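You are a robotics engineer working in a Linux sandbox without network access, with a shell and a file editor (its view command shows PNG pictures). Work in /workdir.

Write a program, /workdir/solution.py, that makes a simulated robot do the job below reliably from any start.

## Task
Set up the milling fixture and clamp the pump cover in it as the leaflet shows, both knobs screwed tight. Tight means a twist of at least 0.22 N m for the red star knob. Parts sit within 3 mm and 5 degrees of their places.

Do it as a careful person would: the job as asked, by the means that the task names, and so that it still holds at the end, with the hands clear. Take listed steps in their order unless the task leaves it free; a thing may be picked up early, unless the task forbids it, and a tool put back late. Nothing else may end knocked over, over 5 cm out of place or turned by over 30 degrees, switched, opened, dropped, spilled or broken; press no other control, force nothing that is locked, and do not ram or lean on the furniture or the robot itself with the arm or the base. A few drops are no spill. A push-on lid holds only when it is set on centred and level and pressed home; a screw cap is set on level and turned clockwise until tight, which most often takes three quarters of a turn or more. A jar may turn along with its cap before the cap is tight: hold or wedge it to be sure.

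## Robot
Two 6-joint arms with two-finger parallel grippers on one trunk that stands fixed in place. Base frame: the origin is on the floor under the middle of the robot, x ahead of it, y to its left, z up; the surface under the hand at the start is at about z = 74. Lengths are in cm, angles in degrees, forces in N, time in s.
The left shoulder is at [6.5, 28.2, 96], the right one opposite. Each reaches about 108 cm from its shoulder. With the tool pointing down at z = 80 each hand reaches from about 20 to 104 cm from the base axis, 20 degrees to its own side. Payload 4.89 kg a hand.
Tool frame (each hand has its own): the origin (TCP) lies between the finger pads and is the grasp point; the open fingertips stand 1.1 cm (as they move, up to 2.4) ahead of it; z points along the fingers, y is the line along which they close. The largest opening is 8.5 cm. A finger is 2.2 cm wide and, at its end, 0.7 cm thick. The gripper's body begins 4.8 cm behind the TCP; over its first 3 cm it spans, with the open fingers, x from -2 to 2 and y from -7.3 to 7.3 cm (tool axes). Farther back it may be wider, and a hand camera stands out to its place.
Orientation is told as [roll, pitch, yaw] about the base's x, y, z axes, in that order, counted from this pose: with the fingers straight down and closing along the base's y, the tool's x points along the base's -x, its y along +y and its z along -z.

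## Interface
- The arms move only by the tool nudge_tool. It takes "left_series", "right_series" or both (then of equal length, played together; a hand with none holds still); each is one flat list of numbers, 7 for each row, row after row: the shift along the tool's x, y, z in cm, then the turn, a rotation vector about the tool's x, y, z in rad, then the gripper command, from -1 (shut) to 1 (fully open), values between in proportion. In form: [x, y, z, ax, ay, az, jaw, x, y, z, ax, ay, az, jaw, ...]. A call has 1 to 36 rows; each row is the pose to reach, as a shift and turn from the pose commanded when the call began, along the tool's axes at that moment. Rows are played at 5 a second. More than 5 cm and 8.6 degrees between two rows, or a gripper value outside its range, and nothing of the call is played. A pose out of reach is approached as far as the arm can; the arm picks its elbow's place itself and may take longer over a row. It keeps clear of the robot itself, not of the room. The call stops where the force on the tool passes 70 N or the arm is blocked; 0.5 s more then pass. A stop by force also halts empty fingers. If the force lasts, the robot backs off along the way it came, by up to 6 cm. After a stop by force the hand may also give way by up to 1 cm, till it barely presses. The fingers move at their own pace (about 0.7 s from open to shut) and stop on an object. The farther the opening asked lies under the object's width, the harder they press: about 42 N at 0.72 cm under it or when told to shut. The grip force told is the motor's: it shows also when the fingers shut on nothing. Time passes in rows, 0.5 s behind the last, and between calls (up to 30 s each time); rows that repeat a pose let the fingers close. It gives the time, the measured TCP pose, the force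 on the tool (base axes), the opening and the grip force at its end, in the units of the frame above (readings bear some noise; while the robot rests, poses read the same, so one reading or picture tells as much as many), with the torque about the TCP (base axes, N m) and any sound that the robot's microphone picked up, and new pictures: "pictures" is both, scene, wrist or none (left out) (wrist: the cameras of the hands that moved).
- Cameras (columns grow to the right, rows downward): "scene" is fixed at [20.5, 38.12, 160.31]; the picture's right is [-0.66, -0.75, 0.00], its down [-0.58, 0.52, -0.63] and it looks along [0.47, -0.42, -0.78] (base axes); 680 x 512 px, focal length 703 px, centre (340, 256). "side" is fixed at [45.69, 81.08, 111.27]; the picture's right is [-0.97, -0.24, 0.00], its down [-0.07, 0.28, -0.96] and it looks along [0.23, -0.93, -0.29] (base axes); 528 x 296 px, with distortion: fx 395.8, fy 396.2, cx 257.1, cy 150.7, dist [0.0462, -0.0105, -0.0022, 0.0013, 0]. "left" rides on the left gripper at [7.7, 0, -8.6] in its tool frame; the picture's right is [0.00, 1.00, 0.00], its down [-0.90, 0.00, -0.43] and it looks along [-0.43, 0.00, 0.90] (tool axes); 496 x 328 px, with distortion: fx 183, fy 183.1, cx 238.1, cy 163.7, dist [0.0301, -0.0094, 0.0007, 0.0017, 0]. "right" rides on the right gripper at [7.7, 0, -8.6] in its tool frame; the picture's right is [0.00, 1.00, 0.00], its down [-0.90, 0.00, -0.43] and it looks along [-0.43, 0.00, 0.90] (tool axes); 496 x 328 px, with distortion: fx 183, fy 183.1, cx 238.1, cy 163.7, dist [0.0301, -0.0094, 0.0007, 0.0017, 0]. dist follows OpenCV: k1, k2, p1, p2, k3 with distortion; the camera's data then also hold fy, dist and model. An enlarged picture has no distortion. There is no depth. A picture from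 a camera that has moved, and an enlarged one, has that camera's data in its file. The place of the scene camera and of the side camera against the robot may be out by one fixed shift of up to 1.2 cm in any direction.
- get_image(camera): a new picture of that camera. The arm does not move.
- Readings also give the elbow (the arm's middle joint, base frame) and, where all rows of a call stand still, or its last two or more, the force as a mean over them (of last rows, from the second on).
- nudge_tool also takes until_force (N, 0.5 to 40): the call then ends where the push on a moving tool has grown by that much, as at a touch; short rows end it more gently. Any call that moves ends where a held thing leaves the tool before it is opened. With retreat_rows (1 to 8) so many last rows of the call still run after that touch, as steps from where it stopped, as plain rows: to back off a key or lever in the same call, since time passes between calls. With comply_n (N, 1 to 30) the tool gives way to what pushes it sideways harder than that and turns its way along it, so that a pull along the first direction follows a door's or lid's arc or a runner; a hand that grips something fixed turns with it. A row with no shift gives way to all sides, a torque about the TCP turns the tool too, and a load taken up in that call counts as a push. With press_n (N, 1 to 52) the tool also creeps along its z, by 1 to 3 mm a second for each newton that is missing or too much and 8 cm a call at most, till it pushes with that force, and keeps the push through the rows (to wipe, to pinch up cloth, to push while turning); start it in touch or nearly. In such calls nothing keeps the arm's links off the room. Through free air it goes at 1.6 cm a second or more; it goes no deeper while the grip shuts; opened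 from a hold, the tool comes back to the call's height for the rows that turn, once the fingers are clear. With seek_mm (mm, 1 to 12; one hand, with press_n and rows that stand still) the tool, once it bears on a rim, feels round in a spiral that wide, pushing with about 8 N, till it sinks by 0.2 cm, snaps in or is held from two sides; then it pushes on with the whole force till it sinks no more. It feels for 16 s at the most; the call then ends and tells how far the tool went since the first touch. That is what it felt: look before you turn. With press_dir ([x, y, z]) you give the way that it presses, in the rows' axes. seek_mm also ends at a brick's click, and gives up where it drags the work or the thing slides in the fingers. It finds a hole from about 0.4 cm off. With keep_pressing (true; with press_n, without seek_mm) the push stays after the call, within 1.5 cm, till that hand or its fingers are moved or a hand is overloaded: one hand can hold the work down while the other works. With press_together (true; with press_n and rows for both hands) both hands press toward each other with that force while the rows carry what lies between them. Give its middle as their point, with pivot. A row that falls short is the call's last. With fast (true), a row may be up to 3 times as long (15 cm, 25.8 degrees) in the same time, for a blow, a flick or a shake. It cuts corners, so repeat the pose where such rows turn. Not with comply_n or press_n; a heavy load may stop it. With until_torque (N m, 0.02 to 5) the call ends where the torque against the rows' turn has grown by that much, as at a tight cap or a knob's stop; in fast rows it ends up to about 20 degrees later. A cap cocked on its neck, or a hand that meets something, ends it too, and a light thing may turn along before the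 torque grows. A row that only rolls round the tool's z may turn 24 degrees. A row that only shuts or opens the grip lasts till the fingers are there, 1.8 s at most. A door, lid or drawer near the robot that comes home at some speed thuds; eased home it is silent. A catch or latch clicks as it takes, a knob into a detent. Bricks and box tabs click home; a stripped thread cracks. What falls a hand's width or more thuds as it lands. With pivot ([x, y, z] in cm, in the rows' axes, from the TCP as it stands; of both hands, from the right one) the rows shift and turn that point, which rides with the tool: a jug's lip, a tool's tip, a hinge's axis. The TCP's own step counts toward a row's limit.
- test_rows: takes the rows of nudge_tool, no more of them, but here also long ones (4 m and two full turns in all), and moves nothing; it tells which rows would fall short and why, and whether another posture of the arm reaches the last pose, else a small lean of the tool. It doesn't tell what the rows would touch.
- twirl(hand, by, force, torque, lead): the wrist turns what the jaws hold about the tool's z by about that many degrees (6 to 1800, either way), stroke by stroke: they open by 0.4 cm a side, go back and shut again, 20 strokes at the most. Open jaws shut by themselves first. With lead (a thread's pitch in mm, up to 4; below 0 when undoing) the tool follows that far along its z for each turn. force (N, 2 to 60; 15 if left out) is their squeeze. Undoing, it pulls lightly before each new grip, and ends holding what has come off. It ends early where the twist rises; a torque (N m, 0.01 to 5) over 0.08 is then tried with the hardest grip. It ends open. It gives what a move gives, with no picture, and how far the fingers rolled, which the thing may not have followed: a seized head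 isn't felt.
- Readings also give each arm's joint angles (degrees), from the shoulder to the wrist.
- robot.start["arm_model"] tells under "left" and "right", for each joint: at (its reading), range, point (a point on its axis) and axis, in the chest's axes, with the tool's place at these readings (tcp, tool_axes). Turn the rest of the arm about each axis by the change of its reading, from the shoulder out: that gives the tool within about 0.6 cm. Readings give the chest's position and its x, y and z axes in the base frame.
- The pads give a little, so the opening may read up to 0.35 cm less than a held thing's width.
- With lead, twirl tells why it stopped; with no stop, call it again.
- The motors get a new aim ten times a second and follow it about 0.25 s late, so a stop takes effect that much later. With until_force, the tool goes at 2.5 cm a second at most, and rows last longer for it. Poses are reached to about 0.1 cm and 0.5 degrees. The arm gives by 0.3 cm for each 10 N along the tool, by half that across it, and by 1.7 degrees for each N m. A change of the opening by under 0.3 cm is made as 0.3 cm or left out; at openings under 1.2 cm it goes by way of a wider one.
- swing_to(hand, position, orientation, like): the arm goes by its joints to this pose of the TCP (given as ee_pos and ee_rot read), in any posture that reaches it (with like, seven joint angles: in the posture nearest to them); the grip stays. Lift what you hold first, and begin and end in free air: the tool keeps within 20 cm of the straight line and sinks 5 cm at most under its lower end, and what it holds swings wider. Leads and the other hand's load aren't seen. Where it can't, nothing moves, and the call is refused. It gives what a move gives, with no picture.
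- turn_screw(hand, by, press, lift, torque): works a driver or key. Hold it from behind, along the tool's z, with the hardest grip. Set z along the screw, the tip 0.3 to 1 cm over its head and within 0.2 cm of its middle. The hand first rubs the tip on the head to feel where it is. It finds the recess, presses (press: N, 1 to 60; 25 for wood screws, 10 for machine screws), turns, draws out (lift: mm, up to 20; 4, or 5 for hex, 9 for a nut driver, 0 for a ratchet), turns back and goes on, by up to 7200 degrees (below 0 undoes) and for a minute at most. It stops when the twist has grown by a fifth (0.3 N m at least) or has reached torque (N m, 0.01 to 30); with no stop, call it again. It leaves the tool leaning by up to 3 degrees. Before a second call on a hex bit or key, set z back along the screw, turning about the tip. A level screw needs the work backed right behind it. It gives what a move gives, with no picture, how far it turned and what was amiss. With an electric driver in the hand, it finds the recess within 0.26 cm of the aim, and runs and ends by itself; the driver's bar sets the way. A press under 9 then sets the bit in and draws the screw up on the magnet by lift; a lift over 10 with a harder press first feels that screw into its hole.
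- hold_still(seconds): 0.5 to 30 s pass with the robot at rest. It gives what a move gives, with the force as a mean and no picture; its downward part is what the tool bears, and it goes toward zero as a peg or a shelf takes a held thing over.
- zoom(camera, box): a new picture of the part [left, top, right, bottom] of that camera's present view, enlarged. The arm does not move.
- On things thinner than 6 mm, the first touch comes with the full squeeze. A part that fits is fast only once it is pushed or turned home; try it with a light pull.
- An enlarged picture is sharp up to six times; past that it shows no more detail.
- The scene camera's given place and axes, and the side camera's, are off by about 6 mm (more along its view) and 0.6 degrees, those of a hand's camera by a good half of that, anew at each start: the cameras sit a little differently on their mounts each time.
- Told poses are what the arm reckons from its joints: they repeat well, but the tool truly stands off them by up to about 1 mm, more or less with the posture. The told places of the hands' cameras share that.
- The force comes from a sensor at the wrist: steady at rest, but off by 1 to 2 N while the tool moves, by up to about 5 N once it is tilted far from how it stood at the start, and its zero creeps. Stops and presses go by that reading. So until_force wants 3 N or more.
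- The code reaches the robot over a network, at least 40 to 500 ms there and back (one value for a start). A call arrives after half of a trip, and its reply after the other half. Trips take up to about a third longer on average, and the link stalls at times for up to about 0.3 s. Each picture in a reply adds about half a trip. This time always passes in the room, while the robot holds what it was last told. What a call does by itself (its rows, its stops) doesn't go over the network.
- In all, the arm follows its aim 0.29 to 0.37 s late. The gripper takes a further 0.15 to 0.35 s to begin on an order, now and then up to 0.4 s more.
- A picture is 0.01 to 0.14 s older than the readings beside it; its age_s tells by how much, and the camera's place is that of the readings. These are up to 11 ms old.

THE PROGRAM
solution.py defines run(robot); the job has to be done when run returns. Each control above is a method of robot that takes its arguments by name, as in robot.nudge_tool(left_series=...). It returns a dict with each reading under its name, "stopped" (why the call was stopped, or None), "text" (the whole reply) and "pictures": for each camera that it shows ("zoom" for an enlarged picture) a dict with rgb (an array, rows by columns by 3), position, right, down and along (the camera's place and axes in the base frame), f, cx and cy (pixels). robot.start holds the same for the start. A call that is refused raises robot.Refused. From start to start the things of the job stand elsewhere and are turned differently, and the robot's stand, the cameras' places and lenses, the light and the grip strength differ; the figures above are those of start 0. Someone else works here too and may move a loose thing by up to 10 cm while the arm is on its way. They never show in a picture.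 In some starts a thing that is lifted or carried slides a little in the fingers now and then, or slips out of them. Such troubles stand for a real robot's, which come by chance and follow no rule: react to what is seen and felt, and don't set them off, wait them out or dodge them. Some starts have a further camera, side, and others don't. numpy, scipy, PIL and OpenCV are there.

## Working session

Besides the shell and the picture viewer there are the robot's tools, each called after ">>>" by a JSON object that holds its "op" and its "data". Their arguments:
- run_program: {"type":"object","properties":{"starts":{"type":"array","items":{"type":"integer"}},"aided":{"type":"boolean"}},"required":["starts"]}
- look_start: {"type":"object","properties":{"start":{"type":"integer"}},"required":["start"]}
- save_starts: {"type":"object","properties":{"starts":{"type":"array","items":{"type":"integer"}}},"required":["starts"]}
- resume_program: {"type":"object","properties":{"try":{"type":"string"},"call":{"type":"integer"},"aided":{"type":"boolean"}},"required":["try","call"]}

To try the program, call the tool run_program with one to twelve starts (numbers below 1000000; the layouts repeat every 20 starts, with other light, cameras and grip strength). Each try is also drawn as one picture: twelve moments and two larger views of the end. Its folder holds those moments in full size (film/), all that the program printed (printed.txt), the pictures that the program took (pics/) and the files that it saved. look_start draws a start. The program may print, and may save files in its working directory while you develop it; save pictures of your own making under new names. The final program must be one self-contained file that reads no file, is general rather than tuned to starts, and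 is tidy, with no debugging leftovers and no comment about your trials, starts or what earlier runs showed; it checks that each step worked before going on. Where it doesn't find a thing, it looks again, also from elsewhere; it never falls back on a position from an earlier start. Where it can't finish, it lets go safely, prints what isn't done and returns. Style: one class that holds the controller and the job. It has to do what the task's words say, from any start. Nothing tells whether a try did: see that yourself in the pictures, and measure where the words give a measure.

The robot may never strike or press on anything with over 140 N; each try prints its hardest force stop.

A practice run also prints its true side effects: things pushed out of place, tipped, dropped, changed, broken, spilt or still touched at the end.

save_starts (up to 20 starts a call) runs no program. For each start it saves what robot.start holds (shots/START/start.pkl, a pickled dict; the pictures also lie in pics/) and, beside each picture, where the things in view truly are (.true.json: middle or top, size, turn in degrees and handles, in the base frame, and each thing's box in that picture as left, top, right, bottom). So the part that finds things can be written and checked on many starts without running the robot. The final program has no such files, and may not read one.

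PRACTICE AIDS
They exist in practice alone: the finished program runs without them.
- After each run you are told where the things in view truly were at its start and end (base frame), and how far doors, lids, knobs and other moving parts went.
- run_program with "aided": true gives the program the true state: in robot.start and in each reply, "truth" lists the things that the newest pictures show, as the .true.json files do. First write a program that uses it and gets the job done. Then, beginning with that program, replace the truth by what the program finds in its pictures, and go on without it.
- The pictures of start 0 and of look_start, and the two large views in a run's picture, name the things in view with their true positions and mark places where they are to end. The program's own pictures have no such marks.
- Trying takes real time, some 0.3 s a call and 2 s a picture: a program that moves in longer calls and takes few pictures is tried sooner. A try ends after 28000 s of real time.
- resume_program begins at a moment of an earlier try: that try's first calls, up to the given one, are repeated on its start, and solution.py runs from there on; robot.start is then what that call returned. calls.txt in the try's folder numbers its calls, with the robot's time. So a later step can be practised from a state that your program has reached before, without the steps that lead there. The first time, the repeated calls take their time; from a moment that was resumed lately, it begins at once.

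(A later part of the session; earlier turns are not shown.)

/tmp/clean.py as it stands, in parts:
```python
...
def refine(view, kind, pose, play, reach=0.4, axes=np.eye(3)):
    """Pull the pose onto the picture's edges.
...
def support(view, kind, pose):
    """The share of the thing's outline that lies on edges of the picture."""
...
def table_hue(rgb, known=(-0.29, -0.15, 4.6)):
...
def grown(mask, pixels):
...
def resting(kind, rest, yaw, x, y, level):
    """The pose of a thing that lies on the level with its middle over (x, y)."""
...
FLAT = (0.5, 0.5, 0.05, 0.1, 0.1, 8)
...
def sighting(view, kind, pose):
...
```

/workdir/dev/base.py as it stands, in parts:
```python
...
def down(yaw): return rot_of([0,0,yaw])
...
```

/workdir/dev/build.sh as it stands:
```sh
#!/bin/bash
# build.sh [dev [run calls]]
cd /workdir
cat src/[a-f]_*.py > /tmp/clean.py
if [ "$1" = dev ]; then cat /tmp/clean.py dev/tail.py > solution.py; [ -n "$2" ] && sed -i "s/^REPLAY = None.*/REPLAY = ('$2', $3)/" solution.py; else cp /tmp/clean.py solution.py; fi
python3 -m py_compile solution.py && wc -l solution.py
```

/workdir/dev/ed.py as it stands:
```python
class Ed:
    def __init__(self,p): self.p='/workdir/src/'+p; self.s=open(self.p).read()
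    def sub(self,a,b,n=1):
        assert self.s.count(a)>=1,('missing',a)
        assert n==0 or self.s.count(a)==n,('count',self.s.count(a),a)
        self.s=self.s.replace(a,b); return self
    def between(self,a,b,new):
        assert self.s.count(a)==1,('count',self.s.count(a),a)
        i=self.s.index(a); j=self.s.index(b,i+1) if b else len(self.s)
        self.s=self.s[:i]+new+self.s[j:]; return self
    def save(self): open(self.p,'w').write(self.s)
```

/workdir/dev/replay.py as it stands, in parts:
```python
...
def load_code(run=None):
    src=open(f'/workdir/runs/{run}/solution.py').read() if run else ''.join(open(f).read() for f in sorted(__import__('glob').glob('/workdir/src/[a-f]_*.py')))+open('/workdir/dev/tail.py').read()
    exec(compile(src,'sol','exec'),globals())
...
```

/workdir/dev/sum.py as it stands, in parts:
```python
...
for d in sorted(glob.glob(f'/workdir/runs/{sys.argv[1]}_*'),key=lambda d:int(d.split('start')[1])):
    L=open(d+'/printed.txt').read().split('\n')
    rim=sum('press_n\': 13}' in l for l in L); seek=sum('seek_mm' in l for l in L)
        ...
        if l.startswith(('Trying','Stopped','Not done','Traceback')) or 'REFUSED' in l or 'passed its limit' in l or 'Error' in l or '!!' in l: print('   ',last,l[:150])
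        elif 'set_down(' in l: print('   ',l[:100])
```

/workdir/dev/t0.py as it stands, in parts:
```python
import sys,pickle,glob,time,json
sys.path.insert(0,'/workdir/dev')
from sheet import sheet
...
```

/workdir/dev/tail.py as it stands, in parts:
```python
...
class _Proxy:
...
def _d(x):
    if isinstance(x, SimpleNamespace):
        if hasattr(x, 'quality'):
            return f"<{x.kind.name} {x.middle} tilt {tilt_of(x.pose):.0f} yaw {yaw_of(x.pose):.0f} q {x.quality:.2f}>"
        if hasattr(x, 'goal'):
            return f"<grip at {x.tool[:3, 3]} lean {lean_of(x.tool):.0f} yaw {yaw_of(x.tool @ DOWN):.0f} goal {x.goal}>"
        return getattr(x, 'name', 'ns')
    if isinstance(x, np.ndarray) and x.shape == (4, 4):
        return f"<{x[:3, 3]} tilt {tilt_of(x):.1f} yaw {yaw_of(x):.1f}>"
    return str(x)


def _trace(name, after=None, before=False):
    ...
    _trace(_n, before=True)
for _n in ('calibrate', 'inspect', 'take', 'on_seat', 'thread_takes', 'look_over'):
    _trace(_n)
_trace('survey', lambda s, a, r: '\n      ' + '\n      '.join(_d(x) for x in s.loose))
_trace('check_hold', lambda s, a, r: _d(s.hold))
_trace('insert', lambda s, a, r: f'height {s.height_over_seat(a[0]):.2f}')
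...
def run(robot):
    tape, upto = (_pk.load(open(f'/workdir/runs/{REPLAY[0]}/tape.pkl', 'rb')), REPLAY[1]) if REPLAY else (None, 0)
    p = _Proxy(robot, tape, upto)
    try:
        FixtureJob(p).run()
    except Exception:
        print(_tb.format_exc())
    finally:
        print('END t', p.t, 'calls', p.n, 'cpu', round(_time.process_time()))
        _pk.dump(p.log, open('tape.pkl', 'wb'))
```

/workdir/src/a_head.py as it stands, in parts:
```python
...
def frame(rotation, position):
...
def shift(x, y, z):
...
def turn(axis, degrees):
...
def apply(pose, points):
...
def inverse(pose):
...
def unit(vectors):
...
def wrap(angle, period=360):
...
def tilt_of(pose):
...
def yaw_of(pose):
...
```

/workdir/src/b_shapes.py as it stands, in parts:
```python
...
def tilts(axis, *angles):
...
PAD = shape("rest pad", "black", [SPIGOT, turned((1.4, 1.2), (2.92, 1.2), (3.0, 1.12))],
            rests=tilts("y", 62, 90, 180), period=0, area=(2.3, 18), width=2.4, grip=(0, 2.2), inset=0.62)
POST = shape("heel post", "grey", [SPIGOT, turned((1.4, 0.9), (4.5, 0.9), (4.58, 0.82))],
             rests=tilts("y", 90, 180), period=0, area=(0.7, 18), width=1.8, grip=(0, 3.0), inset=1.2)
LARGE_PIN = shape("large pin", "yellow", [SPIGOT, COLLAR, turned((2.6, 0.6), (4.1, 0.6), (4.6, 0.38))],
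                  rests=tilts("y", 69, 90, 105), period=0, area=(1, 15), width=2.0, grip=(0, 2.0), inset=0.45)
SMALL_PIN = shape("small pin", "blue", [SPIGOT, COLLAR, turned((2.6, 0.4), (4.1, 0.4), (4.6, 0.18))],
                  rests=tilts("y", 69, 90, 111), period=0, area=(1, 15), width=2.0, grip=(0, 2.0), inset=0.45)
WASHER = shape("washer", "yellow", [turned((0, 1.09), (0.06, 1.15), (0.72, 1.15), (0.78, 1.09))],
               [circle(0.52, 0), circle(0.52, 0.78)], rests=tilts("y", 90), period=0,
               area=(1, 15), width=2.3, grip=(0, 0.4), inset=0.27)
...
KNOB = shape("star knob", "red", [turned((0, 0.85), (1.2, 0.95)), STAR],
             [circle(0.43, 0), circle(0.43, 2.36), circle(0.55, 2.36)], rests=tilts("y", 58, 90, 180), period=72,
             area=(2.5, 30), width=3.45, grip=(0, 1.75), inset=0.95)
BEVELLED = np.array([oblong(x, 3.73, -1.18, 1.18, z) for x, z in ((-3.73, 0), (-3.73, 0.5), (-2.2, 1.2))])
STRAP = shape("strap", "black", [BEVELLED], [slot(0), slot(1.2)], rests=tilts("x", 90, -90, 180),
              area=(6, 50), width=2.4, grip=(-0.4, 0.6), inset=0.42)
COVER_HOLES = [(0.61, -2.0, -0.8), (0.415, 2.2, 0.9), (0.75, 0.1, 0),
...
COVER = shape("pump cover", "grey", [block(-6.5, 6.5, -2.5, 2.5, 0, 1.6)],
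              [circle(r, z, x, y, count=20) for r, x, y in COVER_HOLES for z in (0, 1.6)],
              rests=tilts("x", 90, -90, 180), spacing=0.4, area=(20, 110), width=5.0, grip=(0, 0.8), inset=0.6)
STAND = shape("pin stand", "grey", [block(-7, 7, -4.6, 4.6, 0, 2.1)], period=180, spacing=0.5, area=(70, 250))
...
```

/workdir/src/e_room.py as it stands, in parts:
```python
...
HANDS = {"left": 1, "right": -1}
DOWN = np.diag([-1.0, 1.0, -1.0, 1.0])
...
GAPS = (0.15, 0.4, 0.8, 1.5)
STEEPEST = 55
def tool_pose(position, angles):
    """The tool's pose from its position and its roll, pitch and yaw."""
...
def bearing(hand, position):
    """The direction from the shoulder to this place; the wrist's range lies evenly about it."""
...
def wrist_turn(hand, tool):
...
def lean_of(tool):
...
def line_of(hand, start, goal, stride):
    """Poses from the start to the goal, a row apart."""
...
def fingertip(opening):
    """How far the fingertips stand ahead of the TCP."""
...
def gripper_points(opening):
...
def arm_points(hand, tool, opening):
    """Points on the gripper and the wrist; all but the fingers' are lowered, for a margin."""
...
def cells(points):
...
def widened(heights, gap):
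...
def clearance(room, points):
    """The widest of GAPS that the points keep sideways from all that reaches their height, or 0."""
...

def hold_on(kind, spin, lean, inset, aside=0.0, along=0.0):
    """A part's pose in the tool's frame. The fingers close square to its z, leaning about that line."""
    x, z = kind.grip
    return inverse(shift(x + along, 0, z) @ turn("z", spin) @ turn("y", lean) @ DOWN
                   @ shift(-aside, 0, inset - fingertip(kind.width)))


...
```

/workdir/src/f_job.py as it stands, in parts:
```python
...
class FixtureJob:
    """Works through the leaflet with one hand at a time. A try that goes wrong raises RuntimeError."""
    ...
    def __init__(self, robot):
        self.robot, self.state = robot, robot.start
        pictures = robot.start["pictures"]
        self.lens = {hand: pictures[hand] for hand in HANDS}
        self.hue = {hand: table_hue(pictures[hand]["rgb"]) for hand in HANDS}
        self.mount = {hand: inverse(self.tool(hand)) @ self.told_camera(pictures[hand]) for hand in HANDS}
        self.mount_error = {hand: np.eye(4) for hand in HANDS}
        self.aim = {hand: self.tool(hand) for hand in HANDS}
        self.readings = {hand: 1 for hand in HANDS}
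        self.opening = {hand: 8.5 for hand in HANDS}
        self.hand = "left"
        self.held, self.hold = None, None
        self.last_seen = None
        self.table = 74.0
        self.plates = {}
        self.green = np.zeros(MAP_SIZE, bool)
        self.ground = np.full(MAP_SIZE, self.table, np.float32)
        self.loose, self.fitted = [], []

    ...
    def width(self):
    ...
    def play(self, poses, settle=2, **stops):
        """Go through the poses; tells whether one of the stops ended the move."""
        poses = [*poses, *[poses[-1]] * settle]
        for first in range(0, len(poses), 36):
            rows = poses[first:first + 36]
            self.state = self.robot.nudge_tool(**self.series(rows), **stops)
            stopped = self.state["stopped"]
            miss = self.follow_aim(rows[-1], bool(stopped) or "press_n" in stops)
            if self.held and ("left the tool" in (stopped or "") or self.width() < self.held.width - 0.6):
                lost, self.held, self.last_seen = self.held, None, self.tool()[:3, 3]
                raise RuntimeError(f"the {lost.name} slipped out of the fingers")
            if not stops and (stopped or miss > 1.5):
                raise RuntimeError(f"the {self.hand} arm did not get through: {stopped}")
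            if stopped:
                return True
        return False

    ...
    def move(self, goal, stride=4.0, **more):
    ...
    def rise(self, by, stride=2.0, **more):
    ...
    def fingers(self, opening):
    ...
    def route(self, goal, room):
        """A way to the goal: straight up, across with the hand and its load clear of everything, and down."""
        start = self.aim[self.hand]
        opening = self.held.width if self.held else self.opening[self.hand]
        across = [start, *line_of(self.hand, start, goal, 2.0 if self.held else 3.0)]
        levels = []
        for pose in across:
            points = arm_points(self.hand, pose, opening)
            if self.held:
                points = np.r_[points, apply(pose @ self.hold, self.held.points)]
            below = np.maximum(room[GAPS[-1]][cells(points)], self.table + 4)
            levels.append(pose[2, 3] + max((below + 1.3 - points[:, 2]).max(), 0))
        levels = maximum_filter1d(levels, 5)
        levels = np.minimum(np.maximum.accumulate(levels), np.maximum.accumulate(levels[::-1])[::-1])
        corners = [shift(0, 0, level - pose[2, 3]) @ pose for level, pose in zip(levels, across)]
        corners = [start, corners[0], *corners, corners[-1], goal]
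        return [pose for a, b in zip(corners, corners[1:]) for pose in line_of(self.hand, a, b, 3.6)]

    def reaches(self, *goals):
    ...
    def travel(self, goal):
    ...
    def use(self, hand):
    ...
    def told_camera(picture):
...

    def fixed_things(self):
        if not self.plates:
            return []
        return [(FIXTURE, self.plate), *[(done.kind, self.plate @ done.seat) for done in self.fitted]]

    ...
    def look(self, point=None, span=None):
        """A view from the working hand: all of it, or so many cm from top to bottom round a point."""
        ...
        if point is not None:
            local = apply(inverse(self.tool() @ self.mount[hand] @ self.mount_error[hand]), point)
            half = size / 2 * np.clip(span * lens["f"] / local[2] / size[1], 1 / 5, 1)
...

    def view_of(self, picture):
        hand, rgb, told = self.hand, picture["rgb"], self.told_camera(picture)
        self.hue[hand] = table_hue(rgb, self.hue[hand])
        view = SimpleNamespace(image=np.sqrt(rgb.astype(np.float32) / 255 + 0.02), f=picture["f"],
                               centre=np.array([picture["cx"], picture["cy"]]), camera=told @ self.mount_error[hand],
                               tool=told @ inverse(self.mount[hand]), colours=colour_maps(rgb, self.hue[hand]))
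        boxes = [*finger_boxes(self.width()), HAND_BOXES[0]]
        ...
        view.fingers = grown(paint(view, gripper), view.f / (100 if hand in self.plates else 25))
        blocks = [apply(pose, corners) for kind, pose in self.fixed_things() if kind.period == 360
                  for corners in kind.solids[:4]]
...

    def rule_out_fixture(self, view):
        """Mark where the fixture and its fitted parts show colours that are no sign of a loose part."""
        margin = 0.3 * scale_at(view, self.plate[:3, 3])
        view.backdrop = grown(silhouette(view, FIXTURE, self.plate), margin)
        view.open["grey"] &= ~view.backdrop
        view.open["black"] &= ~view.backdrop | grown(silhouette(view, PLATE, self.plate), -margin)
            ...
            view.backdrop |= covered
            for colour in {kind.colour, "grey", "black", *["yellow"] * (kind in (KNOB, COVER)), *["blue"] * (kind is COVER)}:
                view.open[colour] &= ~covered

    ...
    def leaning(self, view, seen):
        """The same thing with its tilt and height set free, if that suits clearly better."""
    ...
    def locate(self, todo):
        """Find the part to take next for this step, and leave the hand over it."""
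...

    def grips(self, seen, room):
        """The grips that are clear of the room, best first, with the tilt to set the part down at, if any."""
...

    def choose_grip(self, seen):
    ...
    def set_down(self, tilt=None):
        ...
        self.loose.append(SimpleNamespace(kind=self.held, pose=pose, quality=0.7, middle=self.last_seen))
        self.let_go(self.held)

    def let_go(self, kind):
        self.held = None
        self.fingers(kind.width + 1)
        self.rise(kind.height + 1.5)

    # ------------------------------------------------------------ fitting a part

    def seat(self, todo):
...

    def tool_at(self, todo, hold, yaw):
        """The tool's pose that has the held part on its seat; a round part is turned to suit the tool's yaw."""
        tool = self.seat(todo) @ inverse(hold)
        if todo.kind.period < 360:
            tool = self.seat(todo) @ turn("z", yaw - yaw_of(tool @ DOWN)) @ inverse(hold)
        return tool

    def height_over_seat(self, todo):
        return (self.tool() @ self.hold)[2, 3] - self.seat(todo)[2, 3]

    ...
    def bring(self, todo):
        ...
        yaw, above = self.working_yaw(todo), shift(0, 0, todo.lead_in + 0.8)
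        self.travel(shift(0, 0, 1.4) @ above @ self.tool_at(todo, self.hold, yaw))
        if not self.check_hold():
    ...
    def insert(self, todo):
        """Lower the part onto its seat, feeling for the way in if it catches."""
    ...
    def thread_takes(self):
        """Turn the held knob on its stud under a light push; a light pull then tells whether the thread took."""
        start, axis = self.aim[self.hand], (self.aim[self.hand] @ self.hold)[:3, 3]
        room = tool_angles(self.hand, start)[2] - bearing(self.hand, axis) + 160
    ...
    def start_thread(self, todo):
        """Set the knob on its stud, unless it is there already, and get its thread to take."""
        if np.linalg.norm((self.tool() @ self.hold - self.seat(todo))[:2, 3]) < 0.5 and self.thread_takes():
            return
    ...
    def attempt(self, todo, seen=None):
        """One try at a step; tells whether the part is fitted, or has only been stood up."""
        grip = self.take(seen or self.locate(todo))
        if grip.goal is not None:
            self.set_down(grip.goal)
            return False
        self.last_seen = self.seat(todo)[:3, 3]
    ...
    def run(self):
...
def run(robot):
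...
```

```bash
cd /workdir; python3 - <<'E'
import sys; sys.path.insert(0,'/workdir/dev')
from ed import Ed
e=Ed('e_room.py')
e.between("def hold_on(",None,'''
# ---------------------------------------------------------------- grips

def make_grip(kind, hold, width, pitch, cost, purpose):
    """hold: the part's pose in the tool's frame. pitch: the tool's pitch for setting the part down.

    purpose: to "fit" the part straight away, to "turn" it toward upright, or just to "move" it.
    """
    return SimpleNamespace(kind=kind, hold=hold, width=width, pitch=pitch, cost=cost, purpose=purpose)


def hold_on(kind, spin, lean, inset, aside=0.0, along=0.0):
    """A part's pose in the tool's frame. The fingers close square to its z, leaning about that line."""
    x, z = kind.grip
    return inverse(shift(x + along, 0, z) @ turn("z", spin) @ turn("y", lean) @ DOWN
                   @ shift(-aside, 0, inset - fingertip(kind.width)))


def level_spin(kind, pose):
    """For a round thing, the spin at which the fingers close along a level line."""
    return 0 if kind.period else math.degrees(math.atan2(pose[2, 1], pose[2, 0]))


def laid_down(grip):
    """The tool's pose that brings the part down to the origin, or as near as the hand lets it."""
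    tool, local = tool_pose(0, (0, grip.pitch, 0)), gripper_points(round(grip.width, 1))
    hand = (apply(tool, local)[:, 2] - 0.8 * (local[:, 2] < -2.5)).min() - 0.12
    part = apply(tool @ grip.hold, grip.kind.corners)[:, 2].min()
    return shift(*-apply(tool @ grip.hold, grip.kind.centre)[:2], -min(part, hand)) @ tool


def fitting_grips(kind, pose):
    spins = {0: range(0, 360, 15), 72: range(18, 378, 36), 360: (0, 180)}[kind.period]
    places = (0, 1.2, -1.2, 2.2) if kind.period == 360 else (0,)
    for spin, along, less, lean in itertools.product(spins, places, (0, 0.2), (0, 12, -12)):
        if tilt_of(pose) < 35 and kind.inset - less > 0.2 and (lean == 0 or kind.grip[1] > 1):
            hold = hold_on(kind, spin + level_spin(kind, pose), lean, kind.inset - less - abs(lean) / 50, 0, along)
            yield make_grip(kind, hold, kind.width, lean, 0.2 * abs(along) + 2 * less + abs(lean) / 20, "fit")


def turning_grips(kind, pose):
    """Grips in which the wrist can stand a fallen part up, or bring an upturned one half the way."""
    spins = {0: range(0, 360, 30), 72: range(0, 360, 18), 360: (0, 180)}[kind.period]
    for spin, lean in itertools.product(np.add(spins, level_spin(kind, pose)), range(-180, 180, 5)):
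        tool = pose @ turn("z", spin) @ turn("y", lean) @ DOWN
        pitch = min((wrap(lean - 90), wrap(lean + 90)), key=abs) if tilt_of(pose) > 125 else lean
        if tilt_of(pose) < 10 or abs(tool[2, 1]) > 0.25 or max(lean_of(tool), abs(pitch)) > STEEPEST + 1:
            continue
        for inset, aside in itertools.product((0.3, 0.55, 0.8), (0, 0.6, -0.6)):
            cost = 2 + 0.6 * (0.8 - inset) + 0.2 * abs(aside) + 3 * abs(tool[2, 1])
            grip = make_grip(kind, hold_on(kind, spin, lean, inset, aside), kind.width, pitch, cost, "turn")
            laid = laid_down(grip) @ grip.hold
            may_sink = 1.2 if kind.height < 2 and pitch == lean else 0.6 if kind.period < 360 and pitch != lean else 0
            nose_down = kind is STRAP and laid[2, 0] > 0.5
            if apply(laid, kind.corners)[:, 2].min() < may_sink + 0.01 and not nose_down:
                yield grip


def moving_grips(kind, pose):
    """Grips on any two opposite sides of a part, to lift it out of a tight place."""
    points, middle = apply(pose, kind.points), apply(pose, kind.centre)
    low, high = points[:, 2].min() + 0.2, points[:, 2].max() - 0.6
    if kind.period < 360 and abs(pose[2, 2]) > 0.98:
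        yaws = range(0, 180, 15)
    else:
        axes = (pose @ turn("z", level_spin(kind, pose) if kind.period else 0))[:3, :3].T
        axes = axes if kind.period == 360 else [axes[2], unit(np.cross(axes[2], (0, 0, 1)))]
        yaws = [math.degrees(math.atan2(-axis[0], axis[1])) for axis in axes if abs(axis[2]) < 0.2]
    tips = {max(z, low) for z in (low, middle[2] - 0.5, high - 0.6, high)}
    for yaw, flip, pitch, tip in itertools.product(yaws, (0, 180), (0, 20, -20), tips):
        for aside in np.arange(-int(kind.radius / 0.4), int(kind.radius / 0.4) + 1) * 0.4:
            between = tool_pose((*middle[:2], tip), (0, pitch, yaw + flip)) @ shift(aside, 0, 0)
            x, y, z = apply(inverse(between), points).T
            firm, near = (y[(np.abs(x) < 1.1 + margin) & (z < margin)] for margin in (-0.35, 0.25))
            if len(firm) > 5 and z.min() > -6 and 0.7 < np.ptp(firm) < 7.5 and np.ptp(near) < np.ptp(firm) + 0.15:
                tool = between @ shift(0, (firm.min() + firm.max()) / 2, -fingertip(np.ptp(firm)))
                cost = 5 + 0.3 * abs(aside) + 0.5 / np.ptp(firm) + 0.3 * abs(tip - middle[2] + 0.6)
                yield make_grip(kind, inverse(tool) @ pose, float(np.ptp(firm)), pitch, cost, "move")

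''')
e.sub("tips = {","tips = {").sub("axes = (pose @ turn(\"z\", level_spin(kind, pose) if kind.period else 0))[:3, :3].T\n        axes = axes if kind.period == 360 else [axes[2], unit(np.cross(axes[2], (0, 0, 1)))]",
 "axes = pose[:3, :3].T if kind.period == 360 else [pose[:3, 2], unit(np.cross(pose[:3, 2], (0, 0, 1)))]")
e.save()
e=Ed('b_shapes.py')
e.sub('rests=tilts("x", 90, -90, 180),\n              area=(6, 50)','rests=tilts("x", 90, -90, 180) + tilts("y", 90),\n              area=(2.3, 50)')
e.sub('rests=tilts("x", 90, -90, 180), spacing=0.4, area=(20, 110), width=5.0, grip=(0, 0.8), inset=0.6)','rests=tilts("x", 90, -90, 180) + tilts("y", 90, -90), spacing=0.4,\n              area=(20, 110), width=5.0, grip=(0, 0.8), inset=0.6)')
e.save()
e=Ed('f_job.py')
e.sub("        self.held, self.hold = None, None\n","        self.held = None\n")
e.sub('''        self.mount = {hand: inverse(self.tool(hand)) @ self.told_camera(pictures[hand]) for hand in HANDS}
''','''        self.mounts = {hand: [inverse(self.tool(hand)) @ self.told_camera(pictures[hand])] for hand in HANDS}
''')
e.sub('''    def fixed_things(self):''','''    def mount(self):
        """The told pose of the working hand's camera in the tool's frame, as the mean of all readings."""
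        poses = np.array(self.mounts[self.hand])
        return frame(Rotation.from_matrix(poses[:, :3, :3]).mean().as_matrix(), poses[:, :3, 3].mean(0))

    def fixed_things(self):''')
e.sub("self.tool() @ self.mount[hand] @ self.mount_error[hand]","self.tool() @ self.mount() @ self.mount_error[hand]")
e.sub("        self.hue[hand] = table_hue(rgb, self.hue[hand])\n","        self.hue[hand] = table_hue(rgb, self.hue[hand])\n        self.mounts[hand].append(inverse(self.tool()) @ told)\n")
e.sub("tool=told @ inverse(self.mount[hand]),","tool=told @ inverse(self.mount()),")
e.between("        blocks = [apply(pose, corners) for kind","    def rule_out_fixture",'''        view.blockers = [ConvexHull(corners).equations for corners in gripper[:6]]
        view.open = {colour: ~view.fingers for colour in view.colours}
        view.backdrop = np.zeros_like(view.fingers)
        if hand in self.plates:
            self.rule_out_fixture(view)
        return view

''')
e.sub('''that are no sign of a loose part."""
''','''that are no sign of a loose part."""
        view.blockers += [ConvexHull(apply(pose, corners) - (0, 0, 0.1)).equations for kind, pose in self.fixed_things()
                          if kind.period == 360 for corners in kind.solids[:4]]
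''')
e.sub('''            for colour in {kind.colour, "grey", "black", *["yellow"] * (kind in (KNOB, COVER)), *["blue"] * (kind is COVER)}:
''','''            for colour in (kind.colour, "grey", "black"):
''')
e.sub("lost, self.held, self.last_seen = self.held, None","lost, self.held, self.last_seen = self.held.kind, None")
e.sub("apply(pose @ self.hold, self.held.points)","apply(pose @ self.held.hold, self.held.kind.points)")
e.between("    def grips(","    # ------------------------------------------------------------ fitting a part",'''    def choose_grip(self, seen, makers=(fitting_grips, turning_grips, moving_grips)):
        """The best grip that is clear of the room and within the arm's reach, or None."""
        room = self.room(without=seen)
        for maker in makers:
            found, tried = [], []
            for grip in maker(seen.kind, seen.pose):
                grip.tool = seen.pose @ inverse(grip.hold)
                lean, wrist = lean_of(grip.tool), wrist_turn(self.hand, grip.tool)
                gap = clearance(room, arm_points(self.hand, grip.tool, grip.width + 1))
                if gap and wrist < 155 and lean < STEEPEST + 1:
                    grip.cost += 0.3 / gap * (1 + lean / 30) + wrist / 300 + lean / 100
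                    found.append(grip)
            for grip in sorted(found, key=lambda grip: grip.cost):
                if len(tried) < 8 and all(np.abs(grip.tool - tool)[:3, :3].max() > 0.2 for tool in tried):
                    tried.append(grip.tool)
                    if self.reaches(shift(0, 0, 8) @ grip.tool, grip.tool):
                        return grip
        return None

    def take(self, seen):
        """Grip a loose part, with the other hand if this one cannot."""
        kind, grip = seen.kind, self.choose_grip(seen)
        if grip is None:
            self.use(next(hand for hand in HANDS if hand != self.hand))
            grip = self.choose_grip(seen)
        if grip is None:
            raise RuntimeError(f"the hands cannot get at the {kind.name}")
        self.opening[self.hand] = grip.width + 1
        lowest = apply(grip.tool, gripper_points(round(grip.width, 1)))[:, 2].min()
        self.travel(shift(0, 0, apply(seen.pose, kind.corners)[:, 2].max() + 1.5 - lowest) @ grip.tool)
        view = self.look(seen.middle, 2 * kind.radius + 2)
        now = self.leaning(view, sighting(view, kind, refine(view, kind, seen.pose, FLAT, 0.5)))
        tool = now.pose @ inverse(grip.hold)
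        tool[2, 3] = max(tool[2, 3], grip.tool[2, 3])
        if now.quality < 0.55 or (np.abs(tool - grip.tool) > (0.3, 0.3, 0.3, 0.9)).any():
            raise RuntimeError(f"the {kind.name} is not as it was seen before")
        over = shift(0, 0, self.aim[self.hand][2, 3] - 0.5 - tool[2, 3]) @ tool
        way = line_of(self.hand, self.aim[self.hand], over, 0.4) + line_of(self.hand, over, tool, 0.45)
        if self.play(way, settle=1, until_force=7) and self.tool()[2, 3] > tool[2, 3] + 0.25:
            raise RuntimeError(f"the fingers met something on their way to the {kind.name}")
        self.fingers(0)
        if abs(self.width() - grip.width + 0.05) > 0.4:
            raise RuntimeError(f"the fingers did not get hold of the {kind.name}")
        grip.hold, self.held = inverse(self.tool()) @ now.pose, grip
        self.loose = [other for other in self.loose if other is not seen]

    def held_pose(self):
        return self.tool() @ self.held.hold

    def check_hold(self):
        """See where the part sits in the fingers now, as it may have slid; tells whether it is plain to see."""
        kind, hold = self.held.kind, self.held.hold
        view = self.look(apply(self.held_pose(), kind.centre), 2 * kind.radius + 2.2)
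        found = []
        for sunk in (0, 0.3, 0.6, 0.9, 1.2, 1.5):
            pose = refine(view, kind, shift(0, 0, -sunk) @ view.tool @ hold, (0.15, 0.06, 0.3, 0.3, 2, 1), 0.25,
                          view.tool[:3, :3])
            found.append((support(view, kind, pose) - 0.02 * sunk, pose))
        fit, pose = max(found, key=lambda pair: pair[0])
        if fit > 0.5:
            self.held.hold = inverse(view.tool) @ pose
        return fit > 0.5

    # ------------------------------------------------------------ setting a part down on the table

    def free_spots(self):
        """Places on bare table with room to spare: near ones, and those easy to reach, first."""
        inland = grown(grown(self.green[::5, ::5], 4), -12)
        crowded = widened(self.room()[GAPS[-1]], self.held.kind.radius + 1.5)
        here, easy = self.tool()[:3, 3], np.array([58, 26 * HANDS[self.hand], self.table])
        spots = [np.array([x, y * HANDS[self.hand], self.table]) for x in range(30, 96, 3) for y in range(-9, 49, 3)]
        spots = [spot for spot in spots
                 if inland[tuple(np.array(cells(spot)) // 5)] and crowded[cells(spot)] < self.table + 0.1]
        return sorted(spots, key=lambda spot: np.linalg.norm(spot - here) + np.linalg.norm(spot - easy) ** 2 / 30)

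    def put_down_pose(self):
        """A pose for setting the held part down where it can be taken anew."""
        room, laid, kind = self.room(), laid_down(self.held), self.held.kind
        tools = (shift(*spot) @ turn("z", bearing(self.hand, spot) + yaw) @ laid
                 for spot in self.free_spots() for yaw in (0, 60, -60, 120, -120, 150, -150))
        clear = (tool for tool in tools
                 if clearance(room, arm_points(self.hand, tool, self.held.width + 1)) == GAPS[-1])
        second_best = None
        for tool in itertools.islice(clear, 40):
            if self.reaches(shift(0, 0, 8) @ tool, tool):
                second_best = tool if second_best is None else second_best
                if self.choose_grip(SimpleNamespace(kind=kind, pose=tool @ self.held.hold),
                                    (fitting_grips, turning_grips)):
                    return tool
        if second_best is None:
            raise RuntimeError(f"there is no free place for the {kind.name}")
        return second_best

    def set_down(self):
        kind, laid, tool = self.held.kind, laid_down(self.held), self.put_down_pose()
        self.travel(shift(0, 0, 2.5) @ tool)
        if self.check_hold():
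            tool = tool @ inverse(laid) @ laid_down(self.held)
            self.move(shift(0, 0, 0.8) @ tool, 0.5, settle=1)
        self.move(shift(0, 0, -0.1) @ tool, 0.1, settle=0, until_force=3.5)
        self.last_seen = apply(self.held_pose(), kind.centre)
        self.loose.append(SimpleNamespace(kind=kind, pose=self.held_pose(), quality=0.7, middle=self.last_seen))
        self.let_go(kind)

    def let_go(self, kind):
        self.held = None
        self.fingers(min(self.width() + 1, 8.5))
        self.rise(2 * kind.radius if kind.period < 360 else 4)

''')
e.sub("return (self.tool() @ self.hold)[2, 3] - self.seat(todo)[2, 3]","return self.held_pose()[2, 3] - self.seat(todo)[2, 3]")
e.sub("def tool_at(self, todo, hold, yaw):","def tool_at(self, todo, yaw):")
e.sub("""        tool = self.seat(todo) @ inverse(hold)""","""        tool = self.seat(todo) @ inverse(self.held.hold)""")
e.sub("""yaw - yaw_of(tool @ DOWN)) @ inverse(hold)""","""yaw - yaw_of(tool @ DOWN)) @ inverse(self.held.hold)""")
e.sub("self.tool_at(todo, self.hold, yaw)","self.tool_at(todo, yaw)",2)
e.sub("(self.aim[self.hand] @ self.hold)[:3, 3]","(self.aim[self.hand] @ self.held.hold)[:3, 3]")
e.sub("(self.tool() @ self.hold - self.seat(todo))","(self.held_pose() - self.seat(todo))")
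e.sub("""        grip = self.take(seen or self.locate(todo))
        if grip.goal is not None:
            self.set_down(grip.goal)
""","""        self.take(seen or self.locate(todo))
        if self.held.purpose != "fit":
            self.set_down()
""")
e.sub("            self.let_go(self.held)\n","            self.let_go(self.held.kind)\n")
e.save()
E
python3 - <<'E'
s=open('/workdir/dev/tail.py').read()
s=s.replace('''        if hasattr(x, 'goal'):
            return f"<grip at {x.tool[:3, 3]} lean {lean_of(x.tool):.0f} yaw {yaw_of(x.tool @ DOWN):.0f} goal {x.goal}>"''','''        if hasattr(x, 'purpose'):
            return f"<grip {x.purpose} at {x.tool[:3, 3]} lean {lean_of(x.tool):.0f} yaw {yaw_of(x.tool @ DOWN):.0f} pitch {x.pitch:.0f} w {x.width:.1f} cost {x.cost:.1f}>"''')
s=s.replace("'inspect', 'take', ","'inspect', 'put_down_pose', ").replace("_trace('check_hold', lambda s, a, r: _d(s.hold))","_trace('check_hold', lambda s, a, r: _d(s.held.hold))\n_trace('take', lambda s, a, r: _d(s.held))")
s=s.replace('''    p = _Proxy(robot, tape, upto)
    try:
        FixtureJob(p).run()
    except Exception:
        print(_tb.format_exc())
    finally:
        print('END t', p.t, 'calls', p.n, 'cpu', round(_time.process_time()))
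        _pk.dump(p.log, open('tape.pkl', 'wb'))''','''    p = _Proxy(robot, tape, upto)
    with open('log.txt', 'w') as f, contextlib.redirect_stdout(f):
        try:
            FixtureJob(p).run()
        except Exception:
            print(_tb.format_exc())
        finally:
            print('END t', p.t, 'calls', p.n, 'cpu', round(_time.process_time()))
            _pk.dump(p.log, open('tape.pkl', 'wb'))''')
open('/workdir/dev/tail.py','w').write(s)
E
sed -i "s#open(d+'/printed.txt')#open(d+('/log.txt' if os.path.exists(d+'/log.txt') else '/printed.txt'))#; s/elif 'set_down(' in l: print('   ',l\[:100\])/elif '<grip turn' in l or '<grip move' in l: print('   ',re.sub(r'-> None|yaw -?[0-9]+ ','',l)[2:170])/" dev/sum.py
dev/build.sh dev
python3 - <<'E'
exec(open('/workdir/dev/t0.py').read())
for kind in (PAD,POST,LARGE_PIN,SMALL_PIN,KNOB,WASHER,STRAP,COVER):
    for rest in kind.rests:
        pose=resting(kind,rest,30,60,20,74); out=[]
        for mk in (fitting_grips,turning_grips,moving_grips):
            t0=time.time(); G=[]
            for g in mk(kind,pose):
                tool=pose@inverse(g.hold); L=gripper_points(round(g.width+1,1))
                if (apply(tool,L)[:,2]-.5*(L[:,2]<-2.5)).min()>74.06: G.append(g)
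            out.append(f"{mk.__name__[:4]} {len(G)} w{sorted({round(g.width,1) for g in G})} -> tilt {sorted({round(tilt_of(laid_down(g)@g.hold)) for g in G})} {time.time()-t0:.1f}s" if G else '-')
        print(kind.name,round(tilt_of(pose)),*out,sep=' | ')
E
```

```text
1518 solution.py
rest pad | 0 | fitt 144 w[2.4] -> tilt [0] 0.0s | - | movi 1520 w[2.3, 2.4] -> tilt [0] 0.7s
rest pad | 62 | - | turn 149 w[2.4] -> tilt [0] 0.1s | movi 76 w[2.3, 2.4] -> tilt [62] 0.0s
rest pad | 90 | - | turn 39 w[2.4] -> tilt [0] 0.1s | movi 186 w[1.0, 2.3, 2.4, 2.9, 3.0] -> tilt [90] 0.1s
rest pad | 180 | - | turn 180 w[2.4] -> tilt [90] 0.4s | movi 984 w[0.9, 1.0, 2.3, 2.4] -> tilt [180] 0.6s
heel post | 0 | fitt 144 w[1.8] -> tilt [0] 0.0s | - | movi 1632 w[1.7, 1.8] -> tilt [0] 0.8s
heel post | 90 | - | turn 21 w[1.8] -> tilt [0] 0.1s | movi 234 w[1.0, 1.7, 1.8, 4.5, 4.6] -> tilt [90] 0.1s
heel post | 180 | - | turn 456 w[1.8] -> tilt [90] 0.3s | movi 1080 w[0.9, 1.0, 1.7, 1.8] -> tilt [180] 0.6s
large pin | 0 | fitt 144 w[2.0] -> tilt [0] 0.0s | - | movi 1080 w[1.1, 1.2, 1.9, 2.0] -> tilt [0] 0.6s
large pin | 69 | - | turn 89 w[2.0] -> tilt [0] 0.1s | movi 72 w[1.2, 1.9, 2.0] -> tilt [69] 0.1s
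large pin | 90 | - | turn 29 w[2.0] -> tilt [0] 0.1s | movi 188 w[1.1, 1.2, 1.9, 2.0, 4.6] -> tilt [90] 0.1s
large pin | 105 | - | turn 8 w[2.0] -> tilt [0] 0.1s | movi 84 w[1.1, 1.2, 1.9, 2.0] -> tilt [105] 0.1s
small pin | 0 | fitt 144 w[2.0] -> tilt [0] 0.0s | - | movi 1000 w[0.7, 0.8, 1.9, 2.0] -> tilt [0] 0.6s
small pin | 69 | - | turn 89 w[2.0] -> tilt [0] 0.1s | movi 106 w[0.7, 0.8, 1.9, 2.0] -> tilt [69] 0.1s
small pin | 90 | - | turn 29 w[2.0] -> tilt [0] 0.1s | movi 184 w[0.7, 0.8, 1.9, 2.0, 4.5, 4.6] -> tilt [90] 0.1s
small pin | 111 | - | - | movi 82 w[0.8, 1.9, 2.0] -> tilt [111] 0.1s
star knob | 0 | fitt 60 w[3.5] -> tilt [0] 0.0s | - | movi 1304 w[3.4, 3.5, 3.6] -> tilt [0] 0.7s
star knob | 58 | - | turn 169 w[3.5] -> tilt [0] 0.1s | movi 66 w[3.5, 3.6] -> tilt [58] 0.0s
star knob | 90 | - | turn 55 w[3.5] -> tilt [0] 0.1s | movi 186 w[1.2, 1.7, 2.2, 2.4, 3.6] -> tilt [90] 0.1s
star knob | 180 | - | turn 160 w[3.5] -> tilt [90] 0.6s | movi 778 w[1.7, 3.4, 3.5, 3.6] -> tilt [180] 0.6s
washer | 0 | fitt 24 w[2.3] -> tilt [0] 0.0s | - | movi 168 w[2.3] -> tilt [0] 0.1s
washer | 90 | - | turn 17 w[2.3] -> tilt [0] 0.1s | movi 174 w[0.8, 2.2, 2.3] -> tilt [90] 0.1s
strap | 0 | fitt 16 w[2.4] -> tilt [0] 0.0s | - | movi 126 w[2.4, 7.4, 7.5] -> tilt [0] 0.1s
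strap | 90 | - | - | movi 442 w[1.1, 1.2, 7.4, 7.5] -> tilt [90] 0.2s
strap | 90 | - | - | movi 436 w[1.1, 1.2, 7.4, 7.5] -> tilt [90] 0.2s
strap | 180 | - | turn 9 w[2.4] -> tilt [90] 0.1s | movi 198 w[2.4, 7.5] -> tilt [180] 0.1s
strap | 90 | - | turn 73 w[2.4] -> tilt [0] 0.0s | movi 186 w[1.1, 1.2, 2.4] -> tilt [90] 0.1s
pump cover | 0 | fitt 16 w[5.0] -> tilt [0] 0.0s | - | movi 420 w[5.0] -> tilt [0] 0.3s
pump cover | 90 | - | - | movi 564 w[1.6] -> tilt [90] 0.2s
pump cover | 90 | - | - | movi 564 w[1.6] -> tilt [90] 0.2s
pump cover | 180 | - | turn 40 w[5.0] -> tilt [90] 0.0s | movi 420 w[5.0] -> tilt [180] 0.2s
pump cover | 90 | - | turn 80 w[5.0] -> tilt [0] 0.0s | movi 236 w[1.6, 5.0] -> tilt [90] 0.2s
pump cover | 90 | - | turn 80 w[5.0] -> tilt [0] 0.0s | movi 236 w[1.6, 5.0] -> tilt [90] 0.2s
```

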